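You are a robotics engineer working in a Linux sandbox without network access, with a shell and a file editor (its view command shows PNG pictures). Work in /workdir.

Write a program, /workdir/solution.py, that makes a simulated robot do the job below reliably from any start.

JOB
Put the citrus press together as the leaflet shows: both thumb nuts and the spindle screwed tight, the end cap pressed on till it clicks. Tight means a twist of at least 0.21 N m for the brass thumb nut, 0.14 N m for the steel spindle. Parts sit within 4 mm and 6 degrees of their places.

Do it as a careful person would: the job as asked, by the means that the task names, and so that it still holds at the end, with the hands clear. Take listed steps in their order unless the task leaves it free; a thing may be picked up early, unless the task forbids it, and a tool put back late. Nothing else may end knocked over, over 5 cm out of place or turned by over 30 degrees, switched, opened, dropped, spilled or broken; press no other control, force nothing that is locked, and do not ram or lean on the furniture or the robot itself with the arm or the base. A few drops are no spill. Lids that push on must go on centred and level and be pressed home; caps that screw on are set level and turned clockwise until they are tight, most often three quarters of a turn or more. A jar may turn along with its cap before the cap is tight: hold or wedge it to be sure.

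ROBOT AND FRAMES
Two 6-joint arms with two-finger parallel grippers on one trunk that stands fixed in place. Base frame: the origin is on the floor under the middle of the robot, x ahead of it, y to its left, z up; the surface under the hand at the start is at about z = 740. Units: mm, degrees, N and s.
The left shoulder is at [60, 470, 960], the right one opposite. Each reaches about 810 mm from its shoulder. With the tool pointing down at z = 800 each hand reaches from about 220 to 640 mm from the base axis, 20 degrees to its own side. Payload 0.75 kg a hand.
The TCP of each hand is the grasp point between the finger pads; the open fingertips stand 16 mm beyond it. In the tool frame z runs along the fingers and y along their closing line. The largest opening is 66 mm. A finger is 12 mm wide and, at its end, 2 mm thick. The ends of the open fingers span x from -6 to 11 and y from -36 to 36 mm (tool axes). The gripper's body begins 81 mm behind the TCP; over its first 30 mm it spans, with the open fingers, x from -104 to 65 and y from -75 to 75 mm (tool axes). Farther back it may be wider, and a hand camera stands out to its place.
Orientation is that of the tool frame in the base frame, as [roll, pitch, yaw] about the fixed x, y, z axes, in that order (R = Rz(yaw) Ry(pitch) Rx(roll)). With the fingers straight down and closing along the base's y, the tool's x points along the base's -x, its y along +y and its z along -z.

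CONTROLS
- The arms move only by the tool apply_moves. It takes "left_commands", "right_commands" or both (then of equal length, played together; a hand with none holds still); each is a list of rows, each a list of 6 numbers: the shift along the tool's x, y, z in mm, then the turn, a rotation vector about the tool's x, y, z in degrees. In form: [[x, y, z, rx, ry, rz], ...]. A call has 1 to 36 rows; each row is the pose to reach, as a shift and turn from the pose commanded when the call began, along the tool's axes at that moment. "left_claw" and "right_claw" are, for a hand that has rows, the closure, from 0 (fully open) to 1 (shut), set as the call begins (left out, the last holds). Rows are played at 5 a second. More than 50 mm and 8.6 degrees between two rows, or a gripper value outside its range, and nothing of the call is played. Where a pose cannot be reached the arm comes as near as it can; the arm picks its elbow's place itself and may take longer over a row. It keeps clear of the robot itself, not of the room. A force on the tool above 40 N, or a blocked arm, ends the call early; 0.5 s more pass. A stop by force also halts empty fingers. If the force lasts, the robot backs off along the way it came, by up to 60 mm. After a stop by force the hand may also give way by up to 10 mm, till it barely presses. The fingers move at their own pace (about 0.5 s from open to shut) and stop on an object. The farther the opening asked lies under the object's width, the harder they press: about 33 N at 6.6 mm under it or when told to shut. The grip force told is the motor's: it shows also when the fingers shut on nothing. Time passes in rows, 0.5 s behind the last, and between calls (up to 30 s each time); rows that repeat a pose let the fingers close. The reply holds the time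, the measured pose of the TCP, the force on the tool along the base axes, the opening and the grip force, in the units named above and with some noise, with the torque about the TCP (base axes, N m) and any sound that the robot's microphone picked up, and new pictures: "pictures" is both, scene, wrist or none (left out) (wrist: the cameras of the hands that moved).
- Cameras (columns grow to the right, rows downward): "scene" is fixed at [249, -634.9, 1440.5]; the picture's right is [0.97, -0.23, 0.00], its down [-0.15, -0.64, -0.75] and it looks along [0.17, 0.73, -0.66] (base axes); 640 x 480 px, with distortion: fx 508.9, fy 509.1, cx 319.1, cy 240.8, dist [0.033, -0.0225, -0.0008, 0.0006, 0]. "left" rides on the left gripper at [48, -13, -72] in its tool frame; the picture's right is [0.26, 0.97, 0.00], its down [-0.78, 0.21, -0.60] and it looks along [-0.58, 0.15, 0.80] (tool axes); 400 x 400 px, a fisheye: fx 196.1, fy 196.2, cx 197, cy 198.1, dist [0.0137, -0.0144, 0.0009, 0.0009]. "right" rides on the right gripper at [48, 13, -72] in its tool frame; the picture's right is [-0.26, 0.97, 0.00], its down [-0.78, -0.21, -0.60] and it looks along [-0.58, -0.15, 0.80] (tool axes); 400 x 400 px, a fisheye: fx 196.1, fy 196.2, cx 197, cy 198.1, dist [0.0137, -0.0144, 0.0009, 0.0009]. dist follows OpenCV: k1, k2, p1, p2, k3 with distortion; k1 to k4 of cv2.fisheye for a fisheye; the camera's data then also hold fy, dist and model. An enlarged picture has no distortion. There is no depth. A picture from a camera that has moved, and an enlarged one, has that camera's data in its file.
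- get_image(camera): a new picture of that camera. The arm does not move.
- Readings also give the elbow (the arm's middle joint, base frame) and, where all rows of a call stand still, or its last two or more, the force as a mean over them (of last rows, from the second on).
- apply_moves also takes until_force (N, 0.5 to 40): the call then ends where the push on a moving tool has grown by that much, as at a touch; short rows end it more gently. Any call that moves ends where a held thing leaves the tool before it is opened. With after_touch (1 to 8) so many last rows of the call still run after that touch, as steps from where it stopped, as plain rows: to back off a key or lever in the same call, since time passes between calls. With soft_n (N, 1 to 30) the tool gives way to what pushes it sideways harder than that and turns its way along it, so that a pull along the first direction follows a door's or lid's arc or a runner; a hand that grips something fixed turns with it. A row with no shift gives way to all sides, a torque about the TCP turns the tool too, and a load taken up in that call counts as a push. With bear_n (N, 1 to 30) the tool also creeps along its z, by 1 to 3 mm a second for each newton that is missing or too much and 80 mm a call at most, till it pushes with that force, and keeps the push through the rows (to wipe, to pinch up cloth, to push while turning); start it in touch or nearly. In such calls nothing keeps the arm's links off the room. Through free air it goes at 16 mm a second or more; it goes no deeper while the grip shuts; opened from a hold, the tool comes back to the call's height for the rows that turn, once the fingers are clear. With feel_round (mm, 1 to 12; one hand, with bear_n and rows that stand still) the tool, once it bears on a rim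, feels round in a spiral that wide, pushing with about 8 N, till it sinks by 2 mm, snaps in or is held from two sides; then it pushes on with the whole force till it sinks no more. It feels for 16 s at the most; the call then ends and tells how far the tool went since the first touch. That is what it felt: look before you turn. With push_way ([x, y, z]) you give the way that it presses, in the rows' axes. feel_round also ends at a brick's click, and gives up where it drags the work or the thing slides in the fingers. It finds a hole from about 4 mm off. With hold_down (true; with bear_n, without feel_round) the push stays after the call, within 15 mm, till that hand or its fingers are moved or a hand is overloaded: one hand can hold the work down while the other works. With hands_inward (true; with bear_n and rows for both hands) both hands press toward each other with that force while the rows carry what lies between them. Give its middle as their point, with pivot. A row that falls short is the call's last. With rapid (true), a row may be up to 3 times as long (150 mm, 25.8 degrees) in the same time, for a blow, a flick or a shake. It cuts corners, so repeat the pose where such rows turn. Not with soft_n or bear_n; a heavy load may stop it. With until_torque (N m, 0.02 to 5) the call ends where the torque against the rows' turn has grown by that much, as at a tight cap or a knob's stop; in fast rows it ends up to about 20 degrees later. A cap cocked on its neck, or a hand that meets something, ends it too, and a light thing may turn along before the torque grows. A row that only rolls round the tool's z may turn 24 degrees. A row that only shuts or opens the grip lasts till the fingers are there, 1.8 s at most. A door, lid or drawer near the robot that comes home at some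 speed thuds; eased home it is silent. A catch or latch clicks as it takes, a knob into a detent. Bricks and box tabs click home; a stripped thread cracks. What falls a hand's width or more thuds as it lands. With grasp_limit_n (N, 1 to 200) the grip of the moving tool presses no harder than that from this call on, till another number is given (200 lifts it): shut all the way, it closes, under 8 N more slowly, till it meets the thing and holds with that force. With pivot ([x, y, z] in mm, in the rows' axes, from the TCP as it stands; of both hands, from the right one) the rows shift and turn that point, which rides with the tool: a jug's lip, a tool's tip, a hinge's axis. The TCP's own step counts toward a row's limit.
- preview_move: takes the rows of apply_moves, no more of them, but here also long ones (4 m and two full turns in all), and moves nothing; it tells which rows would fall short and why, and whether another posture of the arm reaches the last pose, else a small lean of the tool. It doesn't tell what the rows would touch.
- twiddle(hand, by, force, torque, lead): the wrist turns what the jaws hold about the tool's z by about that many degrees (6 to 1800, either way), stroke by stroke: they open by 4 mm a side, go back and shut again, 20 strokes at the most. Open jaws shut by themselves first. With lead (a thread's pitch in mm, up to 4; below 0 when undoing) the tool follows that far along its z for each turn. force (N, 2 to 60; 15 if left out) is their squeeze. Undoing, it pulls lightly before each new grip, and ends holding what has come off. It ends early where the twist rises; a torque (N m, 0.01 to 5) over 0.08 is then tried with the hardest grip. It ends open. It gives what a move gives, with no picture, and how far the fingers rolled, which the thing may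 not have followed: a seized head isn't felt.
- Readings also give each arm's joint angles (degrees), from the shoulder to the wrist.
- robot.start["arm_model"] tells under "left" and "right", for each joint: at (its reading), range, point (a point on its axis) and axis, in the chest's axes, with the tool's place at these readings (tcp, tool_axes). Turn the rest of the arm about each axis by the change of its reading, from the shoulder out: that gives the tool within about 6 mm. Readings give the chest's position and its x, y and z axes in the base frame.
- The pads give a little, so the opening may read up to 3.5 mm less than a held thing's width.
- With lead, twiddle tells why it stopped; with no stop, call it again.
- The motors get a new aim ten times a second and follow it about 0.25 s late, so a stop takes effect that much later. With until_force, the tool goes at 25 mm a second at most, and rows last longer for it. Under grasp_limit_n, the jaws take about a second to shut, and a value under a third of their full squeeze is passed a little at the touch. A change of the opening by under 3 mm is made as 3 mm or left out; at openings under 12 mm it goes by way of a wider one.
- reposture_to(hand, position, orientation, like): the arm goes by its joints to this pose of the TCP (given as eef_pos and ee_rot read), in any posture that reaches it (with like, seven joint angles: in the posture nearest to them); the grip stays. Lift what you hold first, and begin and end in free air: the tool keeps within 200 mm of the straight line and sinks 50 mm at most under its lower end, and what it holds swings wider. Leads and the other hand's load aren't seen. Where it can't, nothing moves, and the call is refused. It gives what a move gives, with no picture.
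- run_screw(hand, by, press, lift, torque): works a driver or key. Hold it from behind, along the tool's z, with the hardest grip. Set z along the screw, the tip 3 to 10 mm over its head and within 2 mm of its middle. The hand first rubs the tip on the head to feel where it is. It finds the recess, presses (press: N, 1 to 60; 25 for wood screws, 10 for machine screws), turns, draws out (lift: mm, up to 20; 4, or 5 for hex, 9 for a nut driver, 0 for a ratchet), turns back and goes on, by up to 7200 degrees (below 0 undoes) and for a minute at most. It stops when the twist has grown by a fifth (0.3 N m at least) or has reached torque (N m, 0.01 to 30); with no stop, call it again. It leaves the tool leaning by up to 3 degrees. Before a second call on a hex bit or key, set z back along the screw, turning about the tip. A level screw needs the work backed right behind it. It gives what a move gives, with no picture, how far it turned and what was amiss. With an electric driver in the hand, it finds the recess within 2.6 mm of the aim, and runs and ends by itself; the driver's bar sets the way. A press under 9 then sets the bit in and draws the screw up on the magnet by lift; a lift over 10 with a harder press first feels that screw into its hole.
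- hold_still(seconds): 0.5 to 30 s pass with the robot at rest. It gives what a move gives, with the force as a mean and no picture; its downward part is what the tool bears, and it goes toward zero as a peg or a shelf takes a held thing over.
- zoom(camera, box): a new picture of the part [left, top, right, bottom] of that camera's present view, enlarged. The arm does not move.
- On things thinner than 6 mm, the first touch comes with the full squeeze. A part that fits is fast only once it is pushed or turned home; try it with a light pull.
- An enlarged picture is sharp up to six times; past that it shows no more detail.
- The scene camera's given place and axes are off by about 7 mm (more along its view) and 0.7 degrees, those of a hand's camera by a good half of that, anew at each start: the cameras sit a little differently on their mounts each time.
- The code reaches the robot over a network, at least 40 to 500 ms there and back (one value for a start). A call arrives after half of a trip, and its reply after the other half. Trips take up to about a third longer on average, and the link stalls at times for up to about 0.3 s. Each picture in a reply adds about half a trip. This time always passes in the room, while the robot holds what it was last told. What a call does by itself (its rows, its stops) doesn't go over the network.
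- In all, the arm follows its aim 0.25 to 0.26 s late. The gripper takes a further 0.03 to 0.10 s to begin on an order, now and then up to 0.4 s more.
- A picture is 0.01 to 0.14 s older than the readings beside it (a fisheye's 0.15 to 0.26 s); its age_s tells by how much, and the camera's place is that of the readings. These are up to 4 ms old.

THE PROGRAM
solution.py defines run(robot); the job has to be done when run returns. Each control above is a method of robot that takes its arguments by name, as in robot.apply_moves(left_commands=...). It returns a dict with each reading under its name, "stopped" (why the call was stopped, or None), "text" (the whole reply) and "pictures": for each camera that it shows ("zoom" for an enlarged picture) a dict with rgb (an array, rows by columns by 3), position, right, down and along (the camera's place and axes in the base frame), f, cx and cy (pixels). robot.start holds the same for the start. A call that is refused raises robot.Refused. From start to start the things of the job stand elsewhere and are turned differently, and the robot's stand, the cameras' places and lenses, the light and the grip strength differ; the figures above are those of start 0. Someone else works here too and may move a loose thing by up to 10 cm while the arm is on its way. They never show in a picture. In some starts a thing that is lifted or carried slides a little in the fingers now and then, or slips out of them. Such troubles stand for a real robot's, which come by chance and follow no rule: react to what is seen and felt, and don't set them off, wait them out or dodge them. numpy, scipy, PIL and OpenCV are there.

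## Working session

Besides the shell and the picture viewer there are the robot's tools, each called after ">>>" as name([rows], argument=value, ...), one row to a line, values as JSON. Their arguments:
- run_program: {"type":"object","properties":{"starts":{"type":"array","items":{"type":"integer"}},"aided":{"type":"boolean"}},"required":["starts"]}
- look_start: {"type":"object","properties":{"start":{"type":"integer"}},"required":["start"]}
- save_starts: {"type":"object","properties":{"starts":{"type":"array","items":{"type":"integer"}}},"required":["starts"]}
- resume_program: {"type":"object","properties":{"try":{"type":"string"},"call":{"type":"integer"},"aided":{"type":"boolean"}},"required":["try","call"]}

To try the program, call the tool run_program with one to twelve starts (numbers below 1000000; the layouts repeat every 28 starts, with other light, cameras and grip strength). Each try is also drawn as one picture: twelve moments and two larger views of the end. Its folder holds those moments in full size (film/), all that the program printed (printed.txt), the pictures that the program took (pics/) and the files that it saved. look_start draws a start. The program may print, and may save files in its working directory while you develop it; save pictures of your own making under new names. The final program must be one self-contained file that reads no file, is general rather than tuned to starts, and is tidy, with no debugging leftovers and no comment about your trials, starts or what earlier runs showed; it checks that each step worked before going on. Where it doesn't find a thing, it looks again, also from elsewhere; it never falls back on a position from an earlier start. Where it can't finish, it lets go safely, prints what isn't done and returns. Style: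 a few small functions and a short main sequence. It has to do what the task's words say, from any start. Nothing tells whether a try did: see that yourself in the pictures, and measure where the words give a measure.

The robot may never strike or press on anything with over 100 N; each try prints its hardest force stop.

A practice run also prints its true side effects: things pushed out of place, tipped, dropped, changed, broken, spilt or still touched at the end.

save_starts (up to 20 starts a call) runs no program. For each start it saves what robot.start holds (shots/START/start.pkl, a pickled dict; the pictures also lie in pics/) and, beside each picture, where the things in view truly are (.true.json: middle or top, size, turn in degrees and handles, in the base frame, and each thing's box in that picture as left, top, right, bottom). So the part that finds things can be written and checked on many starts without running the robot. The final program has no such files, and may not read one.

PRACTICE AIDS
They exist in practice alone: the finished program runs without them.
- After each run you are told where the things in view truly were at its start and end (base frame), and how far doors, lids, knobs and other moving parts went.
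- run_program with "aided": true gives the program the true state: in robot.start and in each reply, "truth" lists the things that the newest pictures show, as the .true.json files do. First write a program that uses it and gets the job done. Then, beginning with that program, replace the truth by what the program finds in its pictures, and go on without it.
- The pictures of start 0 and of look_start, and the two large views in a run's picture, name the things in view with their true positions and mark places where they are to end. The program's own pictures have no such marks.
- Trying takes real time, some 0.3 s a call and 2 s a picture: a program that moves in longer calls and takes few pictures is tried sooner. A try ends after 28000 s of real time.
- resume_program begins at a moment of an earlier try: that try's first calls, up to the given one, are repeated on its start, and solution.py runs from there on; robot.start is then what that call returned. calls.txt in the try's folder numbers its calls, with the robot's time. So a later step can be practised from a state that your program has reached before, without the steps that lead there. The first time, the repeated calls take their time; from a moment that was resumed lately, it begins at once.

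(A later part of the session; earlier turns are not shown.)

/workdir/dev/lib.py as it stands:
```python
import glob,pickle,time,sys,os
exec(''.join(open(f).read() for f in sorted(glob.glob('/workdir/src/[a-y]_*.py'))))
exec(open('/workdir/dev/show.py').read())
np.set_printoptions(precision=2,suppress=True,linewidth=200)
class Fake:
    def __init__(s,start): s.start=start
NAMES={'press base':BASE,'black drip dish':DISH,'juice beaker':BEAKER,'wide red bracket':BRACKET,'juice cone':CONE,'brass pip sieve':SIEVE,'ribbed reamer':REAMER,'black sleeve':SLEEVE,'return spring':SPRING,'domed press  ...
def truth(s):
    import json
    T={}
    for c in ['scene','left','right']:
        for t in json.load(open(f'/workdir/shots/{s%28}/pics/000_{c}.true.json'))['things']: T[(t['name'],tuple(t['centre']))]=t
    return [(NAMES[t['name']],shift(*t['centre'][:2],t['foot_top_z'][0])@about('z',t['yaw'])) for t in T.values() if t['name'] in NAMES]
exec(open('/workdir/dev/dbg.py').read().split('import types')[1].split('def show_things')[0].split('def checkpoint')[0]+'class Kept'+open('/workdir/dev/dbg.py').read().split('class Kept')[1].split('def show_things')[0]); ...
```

```bash
cd /workdir; cat src/o_*.py src/p_*.py src/q_*.py; cat dev/ed.py dev/trace.py dev/dbg.py
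```

```text
# ---------------------------------------------------------------- fitting the parts

# A part's place in the press: how far toward a column, the height of its underside, the heights at
# which it may catch on its way down, and how far it slides by itself where the hand cannot follow.
Place = namedtuple("Place", "kind x seat gates slide", defaults=[0])
DOWN_A_COLUMN = (TIP, 206.5)


def frame_at(world, place, height):
    return world.base.pose @ shift(place.x, 0, height)


def fetch(world, place, height):
    """Gets the part into a hand, above its place. Gives that arm."""
    for _ in range(8):
        things = [thing for thing in world.loose() if thing.kind is place.kind]
        if not things:
            raise Trouble(f"the {place.kind.name} was not found")
        for arm in world.arms:
            attend(arm, place.gates[0])
        astray = [thing for thing in things if clearance(thing.middle[:2], BASE, world.base.pose) < 0]
        move, final = next_move(world, astray or things, frame_at(world, place, height))
        if final:
            pick(move)
            travel(move.arm, move.place.above)
            attend(move.arm.other, place.gates[0])
            confirm(move.arm, move.thing)
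            watch(move.arm)
            if abs(angle(move.thing.local[:3, 2], -UP) - move.hold.tilt) > 14:
                raise Trouble(f"the {place.kind.name} has turned in the fingers")
            return move.arm
        set_down(move)
    raise Trouble(f"the {place.kind.name} did not get to its place")


def wiggle(arm, goal, radius):
    """Rubs the held thing round in a spiral, out and in again."""
    turns = np.arange(1, 25)
    radii = radius * np.minimum(np.minimum(turns / 12, 1), (24 - turns) / 3)
    arm.go(*[tool_for(arm, goal @ shift(r * np.cos(a), r * np.sin(a)) @ about("z", r * np.sin(0.37 * a)))
             for r, a in zip(radii, turns * np.pi / 4)], step=8, touching=True)


def pass_gate(arm, place, gate):
    """Lowers the held thing past a height where it may catch."""
    thing, at = arm.held, functools.partial(frame_at, arm.world, place)
    threaded, deep = gate != place.gates[0], max(gate - 7, place.seat - 2)
    arm.go(tool_for(arm, at(gate + 7)), step=12, touching=threaded)
    for attempt in range(4):
        watch(arm)
        align(arm, at(gate + 4), 1)
        arm.go(tool_for(arm, at(deep)), step=3, touching=True)
        if offset(thing, at(gate))[1] > -2.5:
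            wiggle(arm, at(deep), 2 + attempt / 2)
        watch(arm)
        sideways, height, _ = offset(thing, at(gate))
        if sideways < 4 and height < -2.5:
            return
        arm.go(tool_for(arm, at(gate + 7)), step=3, touching=True)
        arm.let_slide(50)
        sees(arm, thing)
    raise Trouble(f"the {thing.kind.name} does not go in")


def seated(world, thing, place):
    sideways, height, tilt = offset(thing, frame_at(world, place, place.seat))
    return thing.kind is place.kind and sideways < 3.5 and -12 < height < 3 and tilt < 5


def looks_seated(world, thing, place):
    """Whether the pictures show a part no worse in its place than where its edges were fitted."""
    views = [view for arm in world.arms if (view := arm.zoom(thing.middle + (thing.kind.bounds.radius + 20) * BALL))]
    others = [other for other in world.things if other is not thing]
    there, elsewhere = (support(views, thing.kind, T, spread(0.5, 0.5), others)
                        for T in (frame_at(world, place, place.seat), thing.pose))
    return there > max(elsewhere - 0.03, 0.6 * thing.kind.crispness)


def inspect(world, thing, place):
    """Checks with both cameras that a part sits in its place; if not, it counts as loose again."""
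    world.belief.attach(thing, world.base, spread(1, 1))
    for tries in (2, 16):
        world.mistrust(thing)
        found = [world.examine(arm, thing.middle, thing.kind.bounds.radius + 12, tries).get(thing) for arm in world.arms]
        if any(found) and seated(world, thing, place) or looks_seated(world, thing, place):
            sunk = any(found) and seated(world, thing, place) and thing.local[2, 3] < place.seat - 2
            thing.local = shift(place.x, 0, thing.local[2, 3] if sunk else place.seat)
            return world.belief.define(thing, spread(0.8, 0.7))
    world.belief.attach(thing, world.table, spread(1, 1))
    raise Trouble(f"the {thing.kind.name} does not sit in its place")


def release(arm, place):
    """Leaves the held part in the press, and checks how it sits."""
    world, thing = arm.world, arm.held
    world.belief.attach(thing, world.base, spread(1, 1.5))
    thing.local = raised(thing.local, -place.slide)
    let_go(arm)
    attend(arm, place.seat + place.kind.height / 2)
    return inspect(world, thing, place)


def search_press(world, place):
    """Looks whether a missing part has fallen into its place, or has caught on the way there."""
    thing, heights = Thing(place.kind), np.arange(place.seat - 2, place.gates[0] + 12, 16)
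    poses = [frame_at(world, place, height) for height in heights]
    views = [view for arm in world.arms for T in poses[::3]
             if (view := arm.zoom(carry(T, place.kind.bounds.middle + 16 * UP + (place.kind.bounds.radius + 35) * BALL)))]
    _, T = max((edge_vote(place.kind, T, views, world.things, np.arange(-8, 9, 2)) for T in poses), key=first)
    world.settle(thing, T)
    if len({view.camera.arm for view in views if world.refine(view, thing, 0.6, 8)}) < 2:
        world.lose(thing)


def put_in(world, place):
    """Fetches a part and lowers it into its place, unless it is there."""
    if place.kind in missing(world):
        for arm in world.arms:
            attend(arm, (place.seat + place.gates[0]) / 2)
        search_press(world, place)
    for thing in world.things:
        if seated(world, thing, place):
            return inspect(world, thing, place)
    lowest = place.seat + place.slide
    arm = fetch(world, place, lowest)
    for gate in place.gates:
        pass_gate(arm, place, gate)
    if offset(arm.held, frame_at(world, place, lowest))[1] > 12:
        arm.go(tool_for(arm, frame_at(world, place, lowest + 6)), step=12, touching=True, until_force=20)
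    arm.go(tool_for(arm, frame_at(world, place, lowest - 3 * (not place.slide))), step=3, touching=True)
    watch(arm)
    return release(arm, place)


# ---------------------------------------------------------------- screwing and pressing

Thread = namedtuple("Thread", "pitch end torque")  # end is the height at which the part is screwed home
ROLL = 155  # how far the hand rolls to either side in a stroke
FREE_TWIST = 0.04  # what the wrist's own friction adds to the twist that is read
SNUG = 0.08  # the twist at which a light grip has done its part
UPRIGHT = {NUT: Hold(Grip(29.4, 6.5, ()), 0, 0), SPINDLE: Hold(Grip(26, 33, ()), 0, 0), CAP: Hold(Grip(0, 17, ()), 0, 0)}


def height_of(world, thing):
    """Looks how high a part stands in the press now, and whether the press has crept."""
    world.belief.loosen(world.base, spread((0.7, 0.7, 0), (0, 0, 0.4)))
    world.belief.loosen(thing, spread((0.2, 0.2, 1), 0.7))
    found = [world.examine(arm, thing.middle, thing.kind.bounds.radius + 15, 4).get(thing) for arm in world.arms]
    if not any(found):
        confirm(world.arms[1], thing)
    return thing.local[2, 3]


def upright_over(arm, place, height):
    """The tool's pose on a part that stands straight at that height, rolled as the tool is now."""
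    T = frame_at(arm.world, place, height) @ arm.hold.pose
    return T @ about("z", twist(T, arm.pose)[5])


def come_over(world, thing, place):
    """Brings the left hand, upright and open, just above a part in the press."""
    arm, hold = world.arms[0], UPRIGHT[place.kind]
    visit = visits(world, thing, frame_at(world, place, thing.local[2, 3] + 5))(arm, hold)
    if visit is None:
        raise Trouble(f"the hand cannot get over the {thing.kind.name}")
    attend(arm.other, place.seat)
    travel(arm, visit.above)
    arm.hold = hold
    arm.open(hold.opening)
    steer(arm, upright_over(arm, place, height_of(world, thing) + 14), 1.5)
    return arm


def roll(arm, by, gap, wait=4, **options):
    """Sets the fingers, waits so many rows, and rolls the hand. Gives the twist that is left on it."""
    turns = np.r_[np.zeros(wait), np.linspace(0, by, int(abs(by) / 22) + 2)[1:], by, by]
    rows = {arm.name + "_commands": [[0, 0, 0, 0, 0, float(turn)] for turn in turns], arm.name + "_claw": 1 - gap / OPEN}
    reply = arm.act("apply_moves", arm.command + [0, 0, 0, 0, 0, by], **rows, **options)
    if reply["stopped"]:
        raise Trouble(reply["stopped"])
    return reply[arm.name + "_ft_torque"][2] - FREE_TWIST


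def run_down(arm, free):
    """One stroke with a light grip: fast for so many free degrees, then in steps. Tells whether the part got snug."""
    twist_left = roll(arm, np.clip(free, 2, ROLL - arm.command[5]), 0, grasp_limit_n=15)
    while arm.command[5] < ROLL - 10 and twist_left < SNUG:
        twist_left = roll(arm, 20, 0, 0)
    return twist_left >= SNUG


def nip_up(arm, torque):
    """Turns on in small steps with the whole grip, up to that torque or till the fingers slip.
    Gives the most twist that was reached."""
    twists, gap = [roll(arm, 2, 0, 6, grasp_limit_n=200)], arm.gap
    while len(twists) < 25 and max(twists) < torque and arm.gap > gap - 1 and twists[-1] > max(twists) - 0.16:
        twists.append(roll(arm, 2 if twists[-1] > torque / 3 else 4, 0, 0))
    return max(twists)


def screw_on(world, place, thread):
    """Puts a part on its thread, screws it down stroke by stroke, then tight with something to spare.
    Where the fingers slip before that, it settles for less to spare."""
    thing = put_in(world, place)
    arm, snug, twists = come_over(world, thing, place), False, []
    for _ in range(22):
        roll(arm, -ROLL - arm.command[5], arm.hold.opening)
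        left = height_of(world, thing) - thread.end
        home = snug and left < 1.5
        steer(arm, upright_over(arm, place, thread.end + left) @ shift(-PAD[0, 3] * home), 1.2, step=8)
        if home:
            twists.append(nip_up(arm, thread.torque + 0.11))
            if max(twists) > thread.torque + max(0.14 - 0.03 * len(twists), 0.02):
                let_go(arm)
                attend(arm, thread.end)
                return inspect(world, thing, place._replace(seat=thread.end))
            snug = twists[-1] > 2 * SNUG
        else:
            snug = run_down(arm, 360 * (left - 0.5) / thread.pitch) or left < 0.3
            thing.local = raised(thing.local, -np.clip(left, 0, thread.pitch * ROLL / 180))
    raise Trouble(f"the {thing.kind.name} does not get tight")


def press_on(world, place):
    """Puts a part in its place and pushes on it with the shut fingertips, ever harder, till it clicks."""
    thing = put_in(world, place)
    arm = come_over(world, thing, place)
    arm.open(0)
    steer(arm, upright_over(arm, place, height_of(world, thing) + 3), 1, 6)
    for push in (12, 18, 24, 30):
        arm.act("apply_moves", left_commands=[[0] * 6] * 12, bear_n=push)
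        if clicked := "snap" in world.heard or "click" in world.heard:
            break
    arm.act("apply_moves", left_commands=[[0, 0, -back, 0, 0, 0] for back in range(6, 40 + push, 6)])
    arm.open(OPEN)
    attend(arm, place.seat)
    inspect(world, thing, place)
    if not clicked:
        raise Trouble(f"the {thing.kind.name} did not click")


# ---------------------------------------------------------------- the job

STEPS = [(put_in, Place(DISH, 0, 15, (20,))),
         (put_in, Place(BEAKER, 0, 18, (29,))),
         (put_in, Place(SLEEVE, -COLUMN, 20, DOWN_A_COLUMN)),
         (put_in, Place(SLEEVE, COLUMN, 20, DOWN_A_COLUMN)),
         (put_in, Place(BRACKET, 0, 105, DOWN_A_COLUMN, 50)),
         (put_in, Place(CONE, 0, 93.5, (108,))),
         (put_in, Place(SIEVE, 0, 115.5, (122.5,))),
         (put_in, Place(REAMER, 0, 124.7, (131.5,))),
         (put_in, Place(SPRING, -COLUMN, 113, DOWN_A_COLUMN)),
         (put_in, Place(SPRING, COLUMN, 113, DOWN_A_COLUMN)),
         (put_in, Place(PLATE, 0, 168, DOWN_A_COLUMN)),
         (put_in, Place(BRIDGE, 0, 206.8, (TIP,))),
         (screw_on, Place(NUT, -COLUMN, 229.2, (TIP + 1,)), Thread(1.25, 221.2, 0.21)),
         (screw_on, Place(NUT, COLUMN, 229.2, (TIP + 1,)), Thread(1.25, 221.2, 0.21)),
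         (screw_on, Place(SPINDLE, 0, 203, (221,)), Thread(1.5, 193.8, 0.14)),
         (put_in, Place(WHEEL, 0, 237.2, (260.7,))),
         (press_on, Place(CAP, 0, 250.2, (260.7,)))]

TRIES = 7


def get_clear(arm):
    """After trouble: takes the hand out of where it is, and puts down what it still holds."""
    world, thing = arm.world, arm.held
    if thing and arm.gap < arm.hold.width / 2:
        world.lose(thing)
        thing = arm.held = None
    if not thing and arm.hold:
        arm.open(arm.hold.opening)
    if arm.way_out is None or norm(twist(arm.pose, arm.way_out)) > 10:
        with contextlib.suppress(Trouble):
            lift_out(arm)
    if thing:
        sees(arm, thing)
        arm.hold = copy.copy(arm.hold)
        arm.hold.pose = inv(thing.local)
        options = (visits(world, thing, spot)(arm, arm.hold) for lean in (0, 90, 20, 40, 180) for spot in spots(world, thing, (), lean)[:40])
        if (visit := next(filter(None, options), None)) is None:
            raise Trouble(f"there is no place to put the {thing.kind.name} down")
        put_down(arm, visit)
    stand_by(arm)


def persist(world, task, *arguments):
    """Does a task; after trouble it clears the hands, looks round and tries again."""
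    for attempt in range(TRIES):
        world.leeway = np.clip(attempt - 1, 0, 3)
        try:
            if attempt:
                for arm in world.arms:
                    get_clear(arm)
                find_base(world)
                look_round(world)
            return task(world, *arguments)
        except Trouble as trouble:
            print("Trouble:", trouble)
            world.failed.append(world.trying)
    raise Trouble("too many tries")


def run(robot):
    world, left = World(robot), list(STEPS)
    try:
        survey(world)
        persist(world, bring_base_near)
        while left:
            persist(world, *left[0])
            del left[0]
        print("The press is put together.")
    except Trouble as trouble:
        for arm in world.arms:
            with contextlib.suppress(Trouble):
                get_clear(arm)
        print(f"Given up ({trouble}). Not done:", ", ".join(place.kind.name for _, place, *_ in left))
def sub(p,a,b,n=1):
    p='/workdir/src/'+p;s=open(p).read();assert a in s,(p,a);open(p,'w').write(s.replace(a,b) if n==0 else s.replace(a,b,n))
def cut(p,a,b,new):
    p='/workdir/src/'+p;s=open(p).read();i=s.index(a);j=s.index(b,i) if b else len(s);open(p,'w').write(s[:i]+new+s[j:])
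def wrap(name,before=None,after=None):
    f=globals()[name]
    def g(*a,**k):
        if before: before(*a,**k)
        r=f(*a,**k)
        if after: after(r,*a,**k)
        return r
    globals()[name]=g
def rep(thing,goal,m): say(m,thing.kind.name,'offset',np.array(offset(thing,goal)),(inv(goal)@thing.pose)[:3,3])
wrap('pick',lambda m:say('PICK',m.thing.kind.name,m.arm.name,m.thing.middle[:2].round(),'->',m.place.frame[:3,3].round(),'tilt',m.hold.tilt,'cost %.1f'%m.cost),lambda r,m:say('  held gap',m.arm.gap,'in hand',twist(inv(m.hold.pose),m.thing.local@inv(about('z',heading((m.thing.local@m.hold.pose)[:2,0]))))[:3] if 0 else twist(m.hold.pose,about('z',heading(m.hold.pose[:2,1])-heading(inv(m.thing.local)[:2,1]))@inv(m.thing.local))))
wrap('tow',lambda p:say('TOW',p.x,round(heading(p.way)),len(p.trail),p.hold.tilt,'from',p.world.base.pose[:2,3],round(heading(p.world.base.pose[:2,0])),'expect',p.trail[min(len(p.trail)-1,10)][:2,3],round(heading(p.trail[min(len(p.trail)-1,10)][:2,0]))),lambda r,p:say('TOWED',p.world.base.pose[:2,3],round(heading(p.world.base.pose[:2,0]))))
wrap('wiggle',lambda a,g,r:rep(a.held,g,' WIGGLE'),lambda _,a,g,r:rep(a.held,g,' wiggled'))
wrap('pass_gate',None,lambda _,a,p,g:rep(a.held,frame_at(a.world,p,g),' gate %g'%g))
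wrap('inspect',None,lambda _,w,t,p:rep(t,frame_at(w,p,p.seat),'DONE'))
wrap('look_round',None,lambda _,w:show_things(w))
wrap('survey',None,lambda _,w:(show_things(w),checkpoint(w,'survey')))
DBG['step']=0
def _after(r,w,task,*a):
    DBG['step']+=1;checkpoint(w,(a[0].kind.name.split()[-1]+('' if not a[0].x else '+' if a[0].x>0 else '-')) if a else 'towed')
wrap('persist',None,_after)
_print=print
def print(*a,**k):
    if 'file' in k: return _print(*a,**k)
    say('PRINT',*a,[f.name for f in traceback.extract_tb(sys.exc_info()[2])if f.name not in('g','persist')][-5:] if sys.exc_info()[0] else '')
_run=run
def guarded(f,*a):
    try: f(*a)
    except Exception: say(traceback.format_exc()[-1500:])
    finish()
def run(robot): guarded(_run,robot)
_persist=persist
def once(world,task,*a):
    task(world,*a);_after(0,world,task,*a)
if 'roll' in globals():
    wrap('roll',None,lambda r,a,by,gap,*x,**k:gap or say('  ROLL %.0f twist %.2f lag %.1f'%(by,r,a.command[5]-a.reading[5]),a.gap,DBG['r']['left_grasp_force'],DBG['r']['left_ft_force']))
    wrap('height_of',None,lambda r,w,t:say('  AT',t.local[:3,3],'tilt %.1f'%angle(t.local[:3,2],UP),'base',w.base.pose[:2,3]))
wrap('search_press',None,lambda _,w,p:(say('SEARCHED PRESS'),show_things(w)))
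wrap('sight_base',None,lambda s,*a:say('  sight',s and (round(s.found,2),s.count)))
wrap('looks_seated',None,lambda r,w,t,p:rep(t,frame_at(w,p,p.seat),' LOOKS_SEATED %s'%r))
wrap('support',None,lambda r,v,k,T,d,o:d[0,0]<1 and say('  support %.2f'%r))
wrap('nip_up',None,lambda r,*a:say('NIP %.2f'%r))
import pickle,time,os,sys,base64,zlib,traceback
np.set_printoptions(precision=2,suppress=True,linewidth=200)
DBG={'t':0,'n':0,'truth':[],'log':[],'pics':True,'t0':time.time()}
def say(*a):
    with open('dbg.txt','a') as f: print('%6.1f #%d'%(DBG['t'],DBG['n']),*a,file=f)
_call=World.call
def call(self,control,**k):
    before=[(a.command.copy(),a.reading.copy()) for a in self.arms]
    r=_call(self,control,**k);DBG['n']+=1;DBG['t']=r['time_s'];DBG['r']=r
    DBG['log'].append((control,k,before,{x:y for x,y in r.items() if x not in('pictures','truth')},DBG['n']))
    if r['stopped']: say(control,'STOPPED',r['stopped'])
    if r.get('heard'): say('HEARD',r['heard'])
    return r
World.call=call
_zoom=Arm.zoom
def zoom(self,points):
    v=_zoom(self,points)
    if v: DBG['n']+=1;v.n=DBG['n'];DBG['view']=v
    return v
Arm.zoom=zoom
_fit=fit
def fit(*a):
    s=_fit(*a);DBG['seen']=s;return s
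_refine=World.refine
def refine(self,view,thing,*a,**k):
    DBG['seen']=None;ok=_refine(self,view,thing,*a,**k);s=DBG['seen']
    note=s and '%s%s %.2f n%d s%.1f'%('' if ok else 'X ',thing.kind.name.split()[-1],s.found,s.count,s.surprise)
    if s and 'notes' in DBG: DBG['notes'].append(note)
    elif thing.kind is BASE and view and 'notes' not in DBG:
        say('  cal',view.camera.arm.name[0],view.n,note)
        if DBG['pics']: cv2.imwrite('v%04d.jpg'%view.n,label(overlay(view,[thing]),'#%d'%view.n)[...,::-1])
    return ok
World.refine=refine
_examine=World.examine
def examine(self,arm,centre,radius,tries=2):
    DBG['notes']=[];DBG['view']=None;r=_examine(self,arm,centre,radius,tries);v=DBG['view']
    say('  look',arm.name[0],'r%d'%radius,'; '.join(DBG.pop('notes')))
    if v and DBG['pics']:
        im=overlay(v,list(r),others=self.things,robot=DBG.get('robot',False));label(im,'#%d %s'%(v.n,arm.name[0]));cv2.imwrite('v%04d.jpg'%v.n,im[...,::-1],[1,92])
    return r
World.examine=examine
import types
def checkpoint(world,name,extra=None):
    m=types.ModuleType(__name__);m.__dict__.update(globals());old=sys.modules.get(__name__);sys.modules[__name__]=m
    r=world.robot;world.robot=Kept(r.start)
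    pickle.dump((world,DBG['n'],extra),open('ck_%s.pkl'%name,'wb'));world.robot=r;say('CHECKPOINT',name)
class Kept:
    def __init__(s,start): s.start=start
class Unp(pickle.Unpickler):
    def find_class(s,m,n): return globals()[n] if m in('<run_path>','__main__') else super().find_class(m,n)
class Resumed:
    def __init__(s,robot,start): s.robot=robot;s.start=start
    def __getattr__(s,k): return getattr(s.robot,k)
def restore(robot,path):
    world,n,extra=Unp(open(path,'rb')).load()
    if robot: world.robot=Resumed(robot,world.robot.start)
    DBG['n']=n;return world
Kind.__reduce__=lambda s:(kind_named,(s.name,))
def kind_named(n): return [k for k in LOOSE+[BASE] if k.name==n][0]
View.__getstate__=lambda s:{k:v for k,v in s.__dict__.items() if k not in('ridges','outlook')}
def show_things(world):
    say(' '.join('%s(%.0f,%.0f,%.0f%s)'%(t.kind.name.split()[-1][:5],*t.middle[:2],t.pose[2,3]-TABLE,',T%.0f'%angle(t.pose[:3,2],UP) if t.pose[2,2]<.999 else '') for t in world.things),'MISSING',[k.name for k in missing(world)])
def finish():
    pickle.dump(DBG['log'],open('log.pkl','wb'));import resource;say('real %.0f s cpu %.0f s %d MB'%(time.time()-DBG['t0'],time.process_time(),resource.getrusage(0).ru_maxrss>>10))
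_follow=Arm.follow
def follow(self,path,touching=False,**k):
    _follow(self,path,touching,**k)
    if len(path)>14 and DBG.get('moves',True): say('    follow',self.name[0],len(path),'to',path[-1].round(),'dq',(self.joints-path[-1]).round(1))
Arm.follow=follow
_go=Arm.go
def go(self,*poses,**k):
    A=self.pose;_go(self,*poses,**k)
    if DBG.get('moves',True):
        F=np.array(DBG['r'][self.name+'_ft_force'])
        say('    go',self.name[0],'by',(poses[-1][:3,3]-A[:3,3]).round(1),'err',(self.pose[:3,3]-poses[-1][:3,3]).round(1),'%.2f'%norm(twist(self.pose,poses[-1])[3:]),'F',F.round(),'T' if k.get('touching') else '')
Arm.go=go
def guarded(f,*a):
    try: f(*a)
    except Exception: say(traceback.format_exc()[-1500:])
    finish()
```

```bash
cd /workdir; cp -r src /tmp/src_037; cat dev/exp.py; cat sm.py; cat dl.sh; ls runs | tail -30
```

```text
LOG=[]
class Rig:
    def __init__(s,robot):
        s.robot=robot;s.r=robot.start
        s.cmd={h:readpose(s.r,h) for h in SIDE}
    def call(s,name,**k):
        r=getattr(s.robot,name)(**k)
        if 'left_eef_pos' in r: s.r=r
        LOG.append((name,k,{h:s.cmd[h].copy() for h in SIDE},r if 'left_eef_pos' in r else {**s.r,**r}))
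        if r.get('stopped'): print(name,'stopped',r['stopped'])
        return r
    def play(s,h,poses,claw=None,**k):
        for i in range(0,len(poses),36):
            part=poses[i:i+36];B=inv(s.cmd[h])
            rows=[[float(v) for v in (*(B@T)[:3,3],*rvec((B@T)[:3,:3]))] for T in part]
            s.cmd[h]=part[-1]
            if claw is not None: k[h+'_claw']=claw
            r=s.call('apply_moves',**{h+'_commands':rows},**k)
            if r['stopped']: s.cmd[h]=readpose(r,h);break
        return r
    def joint(s,h,T,**k):
        a,b=ik(h,s.cmd[h]),ik(h,T)
        for n in range(1,200):
            P=[fk(h,a+(b-a)*i/n) for i in range(n+1)]
            D=[inv(x)@y for x,y in zip(P,P[1:])]
            if max(np.linalg.norm(d[:3,3]) for d in D)<40 and max(np.linalg.norm(rvec(d[:3,:3])) for d in D)<8: break
        return s.play(h,P[1:]+[T],**k)
    def line(s,h,T,step=30,hold=1,**k):
        A=s.cmd[h];v=rvec(A[:3,:3].T@T[:3,:3]);d=T[:3,3]-A[:3,3]
        n=int(max(np.linalg.norm(d)/step,np.linalg.norm(v)/8))+1
        return s.play(h,[frame(A[:3,3]+d*i/n,A[:3,:3]@rot(v*i/n)) for i in range(1,n+1)]+[T]*hold,**k)
    def sync(s,h,T):
        s.cmd[h]=T
        return s.call('reposture_to',hand=h,position=[float(v) for v in T[:3,3]],orientation=[float(v) for v in Rotation.from_matrix(T[:3,:3]).as_euler('xyz',degrees=True)])
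    def pic(s,c): return s.call('get_image',camera=c)['pictures'][c]
    def zoom(s,c,box): return s.call('zoom',camera=c,box=[int(v) for v in box])['pictures']['zoom']
    def save(s):
        pickle.dump((s.robot.start,LOG),open('log.pkl','wb'))
def pix(p,X):
    v=np.array([p['right'],p['down'],p['along']])@(np.asarray(X)-p['position'])
    if p.get('model')=='fisheye':
        r=np.hypot(v[0],v[1]);return np.array([p['cx'],p['cy']])+p['f']*np.arctan2(r,v[2])*v[:2]/r
    return np.array([p['cx'],p['cy']])+p['f']*v[:2]/v[2]
import sys,re,glob
for d in sorted(sum((glob.glob(f'/workdir/runs/{a}*') for a in sys.argv[1:]),[])):
    out=[];L=open(d+'/dbg.txt').read().split('\n')
    for l in L:
        m=re.match(r' *([\d.]+) #(\d+) +(.*)',l)
        if not m:
            if re.match(r'\w*Error|.*Trouble:',l): out.append('\n  !! '+l[:200])
            continue
        t,n,s=m.groups()
        if s.startswith('PRINT'): out.append(f'\n  {t} #{n} '+s[6:230].replace("'",'')+'\n  ')
        elif s.startswith('PICK'): w=s.split(' [')[0].split();out.append(f"{w[-2][:5]}:{w[-1][0]}{re.search(r'tilt (\d+)',s)[1]}")
        elif s.startswith('DONE'): out.append('OK')
        elif s.startswith('TOWED'): out.append('towed'+re.sub(r'\.\d*|\s+(?=\])','',s[5:]).replace('  ',' '))
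        elif s.startswith('HEARD'): out.append(f'({s[6:]}#{n})')
        elif 'STOPPED' in s: out.append(f'(STOP#{n})')
        elif s.startswith('NIP'): out.append('n'+s[6:])
        elif s.startswith('LOOKS_SEATED'): out.append('('+s[6:18].lower()+')')
        elif s.startswith('WIGGLE'): out.append('~')
        elif 'MISSING' in s and not s.endswith('[]'): out.append('MISSING'+s.split('MISSING')[1])
        elif s.startswith('real'): out.append(f'| {t} s, '+s)
    print('==',d.split('/')[-1],' '.join(out))
#!/bin/bash
# dl.sh run from to
awk -F'#' -v a=$2 -v b=$3 '{split($2,x," "); if (x[1]>=a && x[1]<=b) print}' /workdir/runs/$1/dbg.txt | cut -c1-${4:-190}
033_start18
033_start20
033_start21
033_start22
033_start23
035_start12
035_start13
035_start14
035_start16
035_start6
035_start7
035_start8
036_start14
036_start20
036_start21
036_start24
036_start25
036_start26
036_start27
036_start28
036_start29
036_start30
036_start32
036_start33
037_start14
037_start24
037_start25
037_start27
037_start29
037_start33
```

```bash
cd /workdir; ls -lt dev | head -8; cat dev/z3.py; cat dev/z4.py; python3 sm.py 037 | cut -c1-1500
```

```text
total 276
-rw-r--r-- 1 agent agent 2346 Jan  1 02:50 y2.py
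-rw-r--r-- 1 agent agent  584 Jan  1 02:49 z4.py
-rw-r--r-- 1 agent agent  997 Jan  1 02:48 z3.py
-rw-r--r-- 1 agent agent 1207 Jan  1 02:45 z2.py
-rw-r--r-- 1 agent agent 1013 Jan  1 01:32 z1.py
-rw-r--r-- 1 agent agent 3862 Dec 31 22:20 y1.py
-rw-r--r-- 1 agent agent 1882 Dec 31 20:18 s3.py
exec(open('/workdir/dev/z2.py').read().split('res=[]')[0])
for R,T,g in cases:
    w.settle(rack,R);w.settle(sp,T)
    if tuple(carry(inv(R),sp.middle)[:2].round()) not in((158,105),(136,82),(114,115),(148,128)): continue
    print('==',sp.middle.round(),round(heading(T[:3,2])))
    arm=w.arms[1];room=Room(arm,{sp:sp.pose});out=[];error=arm.joints-arm.command
    bare=Room(arm,{t:None for t in w.things})
    for h in HOLDS[SPINDLE]:
        for f in turns_of(SPINDLE,sp.pose):
            X=f@h.pose
            if X[2,2]>-.3: continue
            for q in postures(-1,X):
                e=ease(q-error)
                if e>0.3:
                    gp=room.gaps(q,h.opening).min();up=straight(-1,q,raised(X,HOVER),25)
                    out.append((round(gp,1),round(bare.gaps(q,h.opening).min(),1),round(e,1),up and round(min(map(ease,up)),1),h.width,h.tilt,round(angle(X[:3,2],-UP)),round(heading(X[:3,2])),round(X[2,1],2)))
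    for o in sorted(out,key=first,reverse=True)[:5]: print(*o)
exec(open('/workdir/dev/lib.py').read())
w=restore(None,'runs/036_start32/ck_cone.pkl')
def put(a,q): a.stand(q-a.offsets.value,tool_at(a.side,q-a.offsets.value));a.command=a.reading
Arm.fly=lambda a,p:(print('fly',a.name,len(p),p[-1].round(),round(ease(p[-1]))),put(a,p[-1]))
p=STEPS[6][1]
for a in w.arms: attend(a,p.gates[0])
m,f=next_move(w,[t for t in w.loose() if t.kind is SIEVE],frame_at(w,p,p.seat));print(m.arm.name,m.cost,f)
travel(m.arm,m.pick.above);travel(m.arm,m.place.above);attend(m.arm.other,p.gates[0])
for a in w.arms: print(facing(a,RETREAT*[1,a.side,1],MIDDLE))
== 037_start14 sieve:l0 towed [424 147] -17 towed [395 142] -8 dish:l45 (STOP#283) OK beake:l60 
  799.0 #414 Trouble: the beaker is not where it was [put_in, fetch, pick, approach, confirm]
   beake:l50 ~ OK sleev:r55 OK sleev:r55 ~ OK brack:l10 (STOP#674) 
  1166.3 #674 Trouble: stopped in row 5 (left hand): the held thing left the tool; the commanded pose is now the measured one [go, go, follow, follow, play]
   brack:l10 (STOP#858) ~ 
  1648.0 #1006 Trouble: the left arm cannot go there in a straight line [put_in, pass_gate, pass_gate, go, go]
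   (STOP#1018) 
  1670.3 #1018 Trouble: stopped in row 6 (left hand): the force on the tool passed its limit at 45 N (the readings are from after the stop); the commanded pose is now the measured one [go, go, follow, follow, play]
   (STOP#1020) (STOP#1023) 
  1678.5 #1023 Trouble: stopped in row 4 (left hand): the arm was blocked; the commanded pose is now the measured one [travel, fly, follow, follow, play]
   (STOP#1027) 
  1684.1 #1027 Trouble: stopped in row 3 (left hand): the arm was blocked; the commanded pose is now the measured one [travel, fly, follow, follow, play]
   (STOP#1031) 
  1689.6 #1031 Trouble: stopped in row 3 (left hand): the arm was blocked; the commanded pose is now the measured one [travel, fly, follow, follow, play]
   (STOP#1035) 
  1695.0 #1035 Trouble: stopped in row 3 (left hand): the force on the tool passed its limit at 40 N (the readings are from after the stop); the commanded pose is now the measured one [travel, fly, follow, follow, play]
   (STOP#1039) 
  1710.7 #1043 Given up (too many tries). Not done: bracket, juice cone, pip sieve, reamer, spring, spring, press plate, bridge [run]
   | 1710.7 s, real 2106 s cpu 494 s 265 MB
== 037_start24 sprin:l35 cone:r0 nut:l0 handw:l25 (STOP#238) towed [456 -1] 24 towed [406 41] -11 towed [372 85] 14 dish:l45 (STOP#360) (STOP#386) (STOP#444) (STOP#489) 
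  936.9 #489 Trouble: stopped in row 4 (left hand): the force on the tool passed its limit at 47 N (the readings are from after the stop); the commanded pose is now the measured one [go, go, follow, follow, play]
   dish:l45 (STOP#613) 
  1091.4 #613 Trouble: stopped in row 19 (left hand): the held thing left the tool; the commanded pose is now the measured one [go, go, follow, follow, play]
   MISSING ['drip dish'] dish:l45 
  1218.9 #710 Trouble: the drip dish is not where it was [put_in, fetch, pick, approach, confirm]
   dish:l45 (seated false) (seated false) 
  1369.7 #844 Trouble: the drip dish does not sit in its place [put_in, release, inspect]
   dish:l45 
  1484.5 #943 Trouble: the drip dish is not where it was [put_in, fetch, pick, approach, confirm]
   dish:l45 
  1597.2 #1038 Trouble: the drip dish is not where it was [put_in, fetch, pick, approach, confirm]
   dish:l45 
  1709.3 #1137 Trouble: the drip dish is not where it was [put_in, fetch, pick, approach, confirm]
   
  1726.3 #1144 Given up (too many tries). Not done: drip dish, beaker, sleeve, sleeve, bracket, juice cone, pip sieve, reamer, spring, spring, press plate, bridge [run]
   | 1726.3 s, real 1513 s cpu 132 s 268 MB
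== 037_start25 plate:l0 cap:l0 brack:l0 bridg:l0 towed [441 43] -75 towed [396 110] -96 dish:l45 (STOP#369) (STOP#477) 
  930.5 #536 Trouble: the drip dish does not go in [put_in, pass_gate, pass_gate]
   dish:l45 OK beake:l60 OK sleev:l55 ~ OK sleev:r55 OK brack:l10 ~ ~ OK cone:r25 cone:l45 OK sieve:r0 sieve:l45 OK reame:r0 reame:l35 OK sprin:l35 (seated false) (seated false) 
  2286.3 #1385 Trouble: the spring does not sit in its place [put_in, release, inspect]
   (seated true ) OK sprin:r35 OK plate:l0 (STOP#1604) 
  2547.2 #1604 Trouble: stopped in row 6 (left hand): the held thing left the tool; the commanded pose is now the measured one [go, go, follow, follow, play]
   MISSING ['press plate'] plate:l0 ~ ~ OK bridg:l0 (STOP#2014) ~ ~ OK 
  3225.0 #2059 The press is put together. 
   | 3225.0 s, real 3716 s cpu 214 s 269 MB
== 037_start27 MISSING ['spindle'] plate:l0 brack:l0 nut:l0 
  225.9 #175 Trouble: the thumb nut is not where it was [bring_base_near, set_down, pick, approach, confirm]
   nut:l0 towed [483 77] -90 plate:r25 towed [427 101] -122 towed [401 105] -138 dish:l45 OK beake:l50 OK sleev:l55 ~ OK sleev:r62 ~ OK brack:l10 (STOP#796) (STOP#828) ~ OK cone:l35 cone:l0 OK handw:l0 sieve:r0 sieve:l0 OK reame:r0 reame:l0 OK sprin:l35 OK sprin:r35 OK plate:l25 (STOP#1367) 
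  2040.2 #1367 Trouble: stopped in row 4 (left hand): the held thing left the tool; the commanded pose is now the measured one [go, go, follow, follow, play]
   MISSING ['press plate'] OK bridg:l0 (STOP#1510) (STOP#1549) (STOP#1585) (STOP#1654) 
  2517.5 #1654 Trouble: stopped in row 6 (left hand): the held thing left the tool; the commanded pose is now the measured one [go, go, follow, follow, play]
   MISSING ['bridge'] MISSING ['bridge'] 
  2615.1 #1752 Trouble: the bridge was not found [put_in, fetch]
   MISSING ['bridge'] MISSING ['bridge'] 
  2713.4 #1846 Trouble: the bridge was not found [put_in, fetch]
   MISSING ['bridge'] MISSING ['bridge'] 
  2811.4 #1939 Trouble: the bridge was not found [put_in, fetch]
   MISSING ['bridge'] MISSING ['bridge'] 
  2909.3 #2034 Trouble: the bridge was not found [put_in, fetch]
   MISSING ['bridge'] MISSING ['bridge'] 
  3006.6 #2128 Trouble: the bridge was not found [put_in, fetch]
   MISSING ['bridge'] MISSING ['bridge'] 
  3106.7 #2220 Trouble: the bridge was not found [put_in, fetch]
   
  3127.9 #2228 Given up (too many tries). Not done: bridge [run]
   | 3127.9 s, real 3333 s cpu 272 s 265 MB
== 037_start29 nut:l0 handw:l0 towed [409 117] -111 dish:l45 (STOP#224) (STOP#270) 
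  368.4 #270 Trouble: stopped in row 3 (left hand): the force on the tool passed its limit at 48 N (the readings are from after the stop); the commanded pose is now the measured one [go, go, follow, follow, play]
   dish:l45 OK beake:l60 OK sleev:l62 
  614.0 #475 Trouble: the left hand stays 6 mm off its aim [put_in, fetch, pick, approach, steer]
   sleev:l55 ~ OK sleev:r62 ~ OK brack:l10 (STOP#763) (STOP#831) (STOP#900) 
  1324.3 #918 Trouble: the bracket is not in the fingers as it was [put_in, pass_gate, pass_gate, watch]
   
  1330.6 #922 Trouble: there is no place to put the bracket down [get_clear]
   
  1330.6 #924 Trouble: there is no place to put the bracket down [get_clear]
   (STOP#927) 
  1344.1 #927 Trouble: stopped in row 5 (left hand): the arm was blocked; the commanded pose is now the measured one [travel, fly, follow, follow, play]
   (STOP#931) 
  1350.1 #931 Trouble: stopped in row 5 (left hand): the arm was blocked; the commanded pose is now the measured one [travel, fly, follow, follow, play]
   (STOP#935) 
  1356.0 #935 Trouble: stopped in row 5 (left hand): the arm was blocked; the commanded pose is now the measured one [travel, fly, follow, follow, play]
   (STOP#939) 
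  1362.0 #939 Trouble: stopped in row 5 (left hand): the force on the tool passed its limit at 40 N (the readings are from after the stop); the commanded pose is now the measured one [travel, fly, follow, follow, play]
   
  1377.2 #947 Given up (too many tries). Not done: bracket, juice cone, pip sieve, reamer, spring, spring, press plate, bridge [run]
   | 1377.2 s, real 1548 s cpu 131 s 259 MB
== 037_start33 plate:l0 
  128.4 #125 Trouble: the press plate is not where it was [bring_base_near, set_down, pick, approach, confirm]
   brack:l0 cap:l0 nut:l38 towed [488 60] -95 towed [479 162] -91 towed [474 207] -97 dish:l45 (STOP#523) 
  674.4 #523 Trouble: stopped in row 5 (left hand): the force on the tool passed its limit at 42 N (the readings are from after the stop); the commanded pose is now the measured one [go, go, follow, follow, play]
   dish:l45 OK beake:l60 OK sleev:r0 sleev:l62 ~ OK sleev:r62 OK brack:l10 ~ ~ OK cone:r25 cone:l45 OK sieve:l45 OK reame:r0 reame:l35 OK sprin:l55 OK sprin:r35 sprin:l35 OK plate:l25 (STOP#1484) (STOP#1555) ~ ~ OK bridg:l0 (STOP#1726) (STOP#1796) (STOP#1829) ~ OK 
  2866.1 #1883 The press is put together. 
   | 2866.1 s, real 3693 s cpu 175 s 269 MB
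```

```bash
cd /workdir; cat dev/y2.py; ./dl.sh 037_start29 900 924 170; ./dl.sh 037_start14 995 1020 170
```

```text
DBG['pics']=False
_pass_gate=pass_gate
def spiral(arm,goal,radius,n=24,bob=0,yaw=1,rate=np.pi/4):
    turns=np.arange(1,n+1);radii=radius*np.minimum(np.minimum(turns/(n/2),1),(n-turns)/3)
    arm.go(*[tool_for(arm,goal@shift(r*np.cos(a),r*np.sin(a),bob*(k%4<2))@about('z',yaw*r*np.sin(0.37*a))) for k,r,a in zip(turns,radii,turns*rate)],step=8,touching=True)
def feel(arm,goal,c):
    r=arm.act('apply_moves',**{arm.name+'_commands':[[0]*6]*3},bear_n=10,feel_round=4,push_way=(-arm.pose[2,:3]).tolist())
    say('   FEEL',[l[:200] for l in r['text'].split('\n') if not re.match('(left|right)[_ ]|chest|time',l)])
WAYS={'A2':lambda a,g,c:spiral(a,g,2),
 'A35':lambda a,g,c:spiral(a,g,3.5),
 'light35':lambda a,g,c:spiral(a,g@shift(-c[0]/3,-c[1]/3,c[2]-3),3.5,36),
 'light5':lambda a,g,c:spiral(a,g@shift(0,0,c[2]-4),5,36),
 'tap':lambda a,g,c:spiral(a,g@shift(0,0,c[2]-5),3,60,6,0.7,0.3),
 'feel':feel}
DONE=set()
def pass_gate(arm,place,gate):
    thing,at=arm.held,functools.partial(frame_at,arm.world,place);deep=max(gate-7,place.seat-2)
    if place.kind in(DISH,BRACKET,PLATE,BRIDGE) and gate==place.gates[-1] and place.kind not in DONE:
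        DONE.add(place.kind);DBG['moves']=False
        arm.go(tool_for(arm,at(gate+7)),step=12,touching=True);rng=np.random.default_rng(int(DBG['t']))
        for k in range(5):
            a=rng.uniform(0,7);r=rng.uniform(1,2.2);E=shift(r*np.cos(a),r*np.sin(a))@about('z',rng.normal(0,.9))
            watch(arm);res=[]
            for name in rng.permutation(list(WAYS)):
                T=lambda h:shift(*(at(h)@E)[:3,3]-at(h)[:3,3])@tool_for(arm,at(h)) if not thing.kind.symmetry else tool_for(arm,at(h)@E)
                arm.go(T(gate+4),step=12);arm.go(T(gate+4),step=12);arm.go(T(deep),step=3,touching=True)
                c=(inv(at(deep)@E)@thing.pose)[:3,3]
                if offset(thing,at(gate))[1]<-2.5: res.append(name+':d')
                else:
                    WAYS[name](arm,at(deep)@E,c)
                    if name!='feel': arm.go(T(deep),step=3,touching=True)
                    res.append(name+':%d'%(offset(thing,at(gate))[1]<-2.5))
                arm.go(tool_for(arm,at(gate+7)),step=3,touching=True)
            say('TRIAL',thing.kind.name.split()[-1],E[:2,3],'%.1f'%heading(E[:2,0]),*sorted(res))
        DBG['moves']=True
    _pass_gate(arm,place,gate)
del STEPS[12:]
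1297.1 #900 apply_moves STOPPED stopped in row 3 (left hand): it sank and bears again, or is held from two sides; the commanded pose is now the measured one
1297.1 #900    FEEL ['the left tool went since the first touch: [-1.2, -0.2, -5.2]', 'stops so far: 1, the hardest at 48 N', 'stopped in row 3 (left hand): it sank and be
1323.3 #913 TRIAL bracket [ 1.77 -0.98] 0.1 A2:0 A35:0 feel:1 light35:0 light5:0 tap:d
1324.3 #914     go l by [ 2.9 -0.6  2.3] err [-2.8  0.3 -2.3] 0.46 F [ -4.   6. -26.] T
1324.3 #915   look l r32 X base 0.21 n80 s2.0; X bracket 0.16 n218 s1.6
1324.3 #916   look l r32 X base 0.38 n50 s1.3; X bracket 0.22 n248 s1.5
1324.3 #917   look l r91 X base 0.20 n100 s3.1; X bracket 0.20 n307 s2.9
1324.3 #918   look l r105 X base 0.24 n99 s2.0; X bracket 0.28 n292 s4.4; X beaker 0.28 n30 s0.5
1324.3 #918 PRINT Trouble: the bracket is not in the fingers as it was ['put_in', 'pass_gate', 'pass_gate', 'watch']
1329.0 #919     go l by [ 0.  0. 15.] err [-1.3  0.7 -7.5] 0.66 F [  0.  -0. -28.] 
1330.6 #920     go l by [-2.4 -3.  58.9] err [ 2.8 -1.7  7.6] 1.69 F [ -7.   7. -30.] 
1330.6 #921   look l r91 X base 0.23 n173 s1.6; X bracket 0.20 n335 s1.3
1330.6 #922   look l r105 X base 0.22 n176 s3.0; X bracket 0.29 n319 s2.0
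1330.6 #922 PRINT Trouble: there is no place to put the bracket down ['get_clear']
1330.6 #923   look l r91 X base 0.22 n177 s2.7; X bracket 0.35 n324 s1.9
1330.6 #924   look l r105 X base 0.22 n170 s2.6; X bracket 0.27 n349 s2.2
1330.6 #924 PRINT Trouble: there is no place to put the bracket down ['get_clear']
1636.9 #995   look l r91 base 0.62 n89 s2.0; sleeve 0.95 n19 s0.5; bracket 0.90 n439 s0.2
1636.9 #996   look l r32 base 0.68 n47 s2.0; bracket 0.89 n272 s0.9
1636.9 #997   look l r32 base 0.61 n44 s1.5; bracket 0.93 n210 s0.9
1636.9 #998   look r r32 base 0.72 n77 s0.3; bracket 0.74 n210 s2.2
1636.9 #999   look r r32 base 0.74 n94 s1.2; bracket 0.81 n232 s1.6
1640.5 #1000     go l by [ 0.1  1.  -3.2] err [-0.5 -0.6 -0.3] 0.23 F [10. -6. -2.] 
1642.2 #1001     go l by [  0.5   0.6 -10.7] err [ 0.1 -0.5  5.6] 0.56 F [ 9. -4.  2.] T
1642.2 #1001  WIGGLE bracket offset [0.71 5.95 0.55] [ 0.22 -0.61  5.55]
1648.0 #1002     follow l 24 to [-37.  47.  42. -17. 118. -34.] dq [-0.1  0.4 -0.8  0.2  0.4  0.1]
1648.0 #1002     go l by [-0.1  0.5 -5.6] err [ 0.9 -0.4 -0.4] 0.27 F [ 9. -5. -1.] T
1648.0 #1002  wiggled bracket offset [ 1.01 -0.34  0.16] [ 0.93 -0.17 -0.42]
1648.0 #1003   look l r32 base 0.60 n73 s2.0; bracket 0.89 n229 s1.8
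1648.0 #1004   look l r32 base 0.70 n83 s0.8; bracket 0.93 n242 s1.1
1648.0 #1005   look r r32 base 0.79 n67 s0.7; bracket 0.73 n214 s2.0
1648.0 #1006   look r r32 base 0.83 n133 s1.0; bracket 0.74 n247 s1.4
1648.0 #1006 PRINT Trouble: the left arm cannot go there in a straight line ['put_in', 'pass_gate', 'pass_gate', 'go', 'go']
1651.6 #1007     go l by [ 0.  0. 15.] err [ 0.5  0.7 -0. ] 0.16 F [-7.  7. -2.] 
1653.7 #1008     go l by [-2.5 -2.  51.8] err [-7.9 -3.3 -3. ] 2.39 F [ 2. -2. -1.] 
1653.7 #1009   look l r91 base 0.67 n80 s2.2; bracket 0.80 n484 s0.7
1661.7 #1011     follow l 25 to [  2.  44.  64. -34. 109. 136.] dq [-1.9 -2.2  2.4 -1.8 -0.7 -2.3]
1662.6 #1013   look l r91 X bracket 0.16 n491 s2.8
1662.6 #1014   look l r105 X bracket 0.19 n400 s3.1
1666.2 #1015     go l by [  9.9  26.2 -87.7] err [ -2.6 -14.9  23.8] 1.45 F [-21.  -1.  30.] 
1666.2 #1016   look l r91 X plate 0.18 n50 s2.0; X bracket 0.20 n411 s1.4
1666.2 #1017   look l r105 nut 0.92 n51 s0.3; X plate 0.24 n35 s0.8; X bracket 0.29 n350 s2.5
1670.3 #1018 apply_moves STOPPED stopped in row 6 (left hand): the force on the tool passed its limit at 45 N (the readings are from after the stop); the commanded pose i
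1670.3 #1018 PRINT Trouble: stopped in row 6 (left hand): the force on the tool passed its limit at 45 N (the readings are from after the stop); the commanded pose is now
1672.1 #1019     go l by [ 0.  0. 15.] err [  0.1  -3.3 -12. ] 2.58 F [  2.  -0. -21.] 
1673.7 #1020 apply_moves STOPPED stopped in row 5 (left hand): the arm was blocked; the commanded pose is now the measured one
```

```bash
cd /workdir; ls runs/037_start14 | head -30; ls runs/037_start14/pics | tail -40; tail -30 runs/037_start14/printed.txt | cut -c1-200
```

```text
calls.txt
ck_beaker.pkl
ck_dish.pkl
ck_sleeve+.pkl
ck_sleeve-.pkl
ck_survey.pkl
ck_towed.pkl
dbg.txt
film
film.png
log.pkl
pics
printed.txt
solution.py
855_zoom.json
855_zoom.png
856_zoom.json
856_zoom.png
857_zoom.json
857_zoom.png
858_zoom.json
858_zoom.png
889_zoom.json
889_zoom.png
890_zoom.json
890_zoom.png
891_zoom.json
891_zoom.png
892_zoom.json
892_zoom.png
930_zoom.json
930_zoom.png
931_zoom.json
931_zoom.png
932_zoom.json
932_zoom.png
933_zoom.json
933_zoom.png
967_zoom.json
967_zoom.png
968_zoom.json
968_zoom.png
969_zoom.json
969_zoom.png
970_zoom.json
970_zoom.png
995_zoom.json
995_zoom.png
996_zoom.json
996_zoom.png
997_zoom.json
997_zoom.png
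998_zoom.json
998_zoom.png
```

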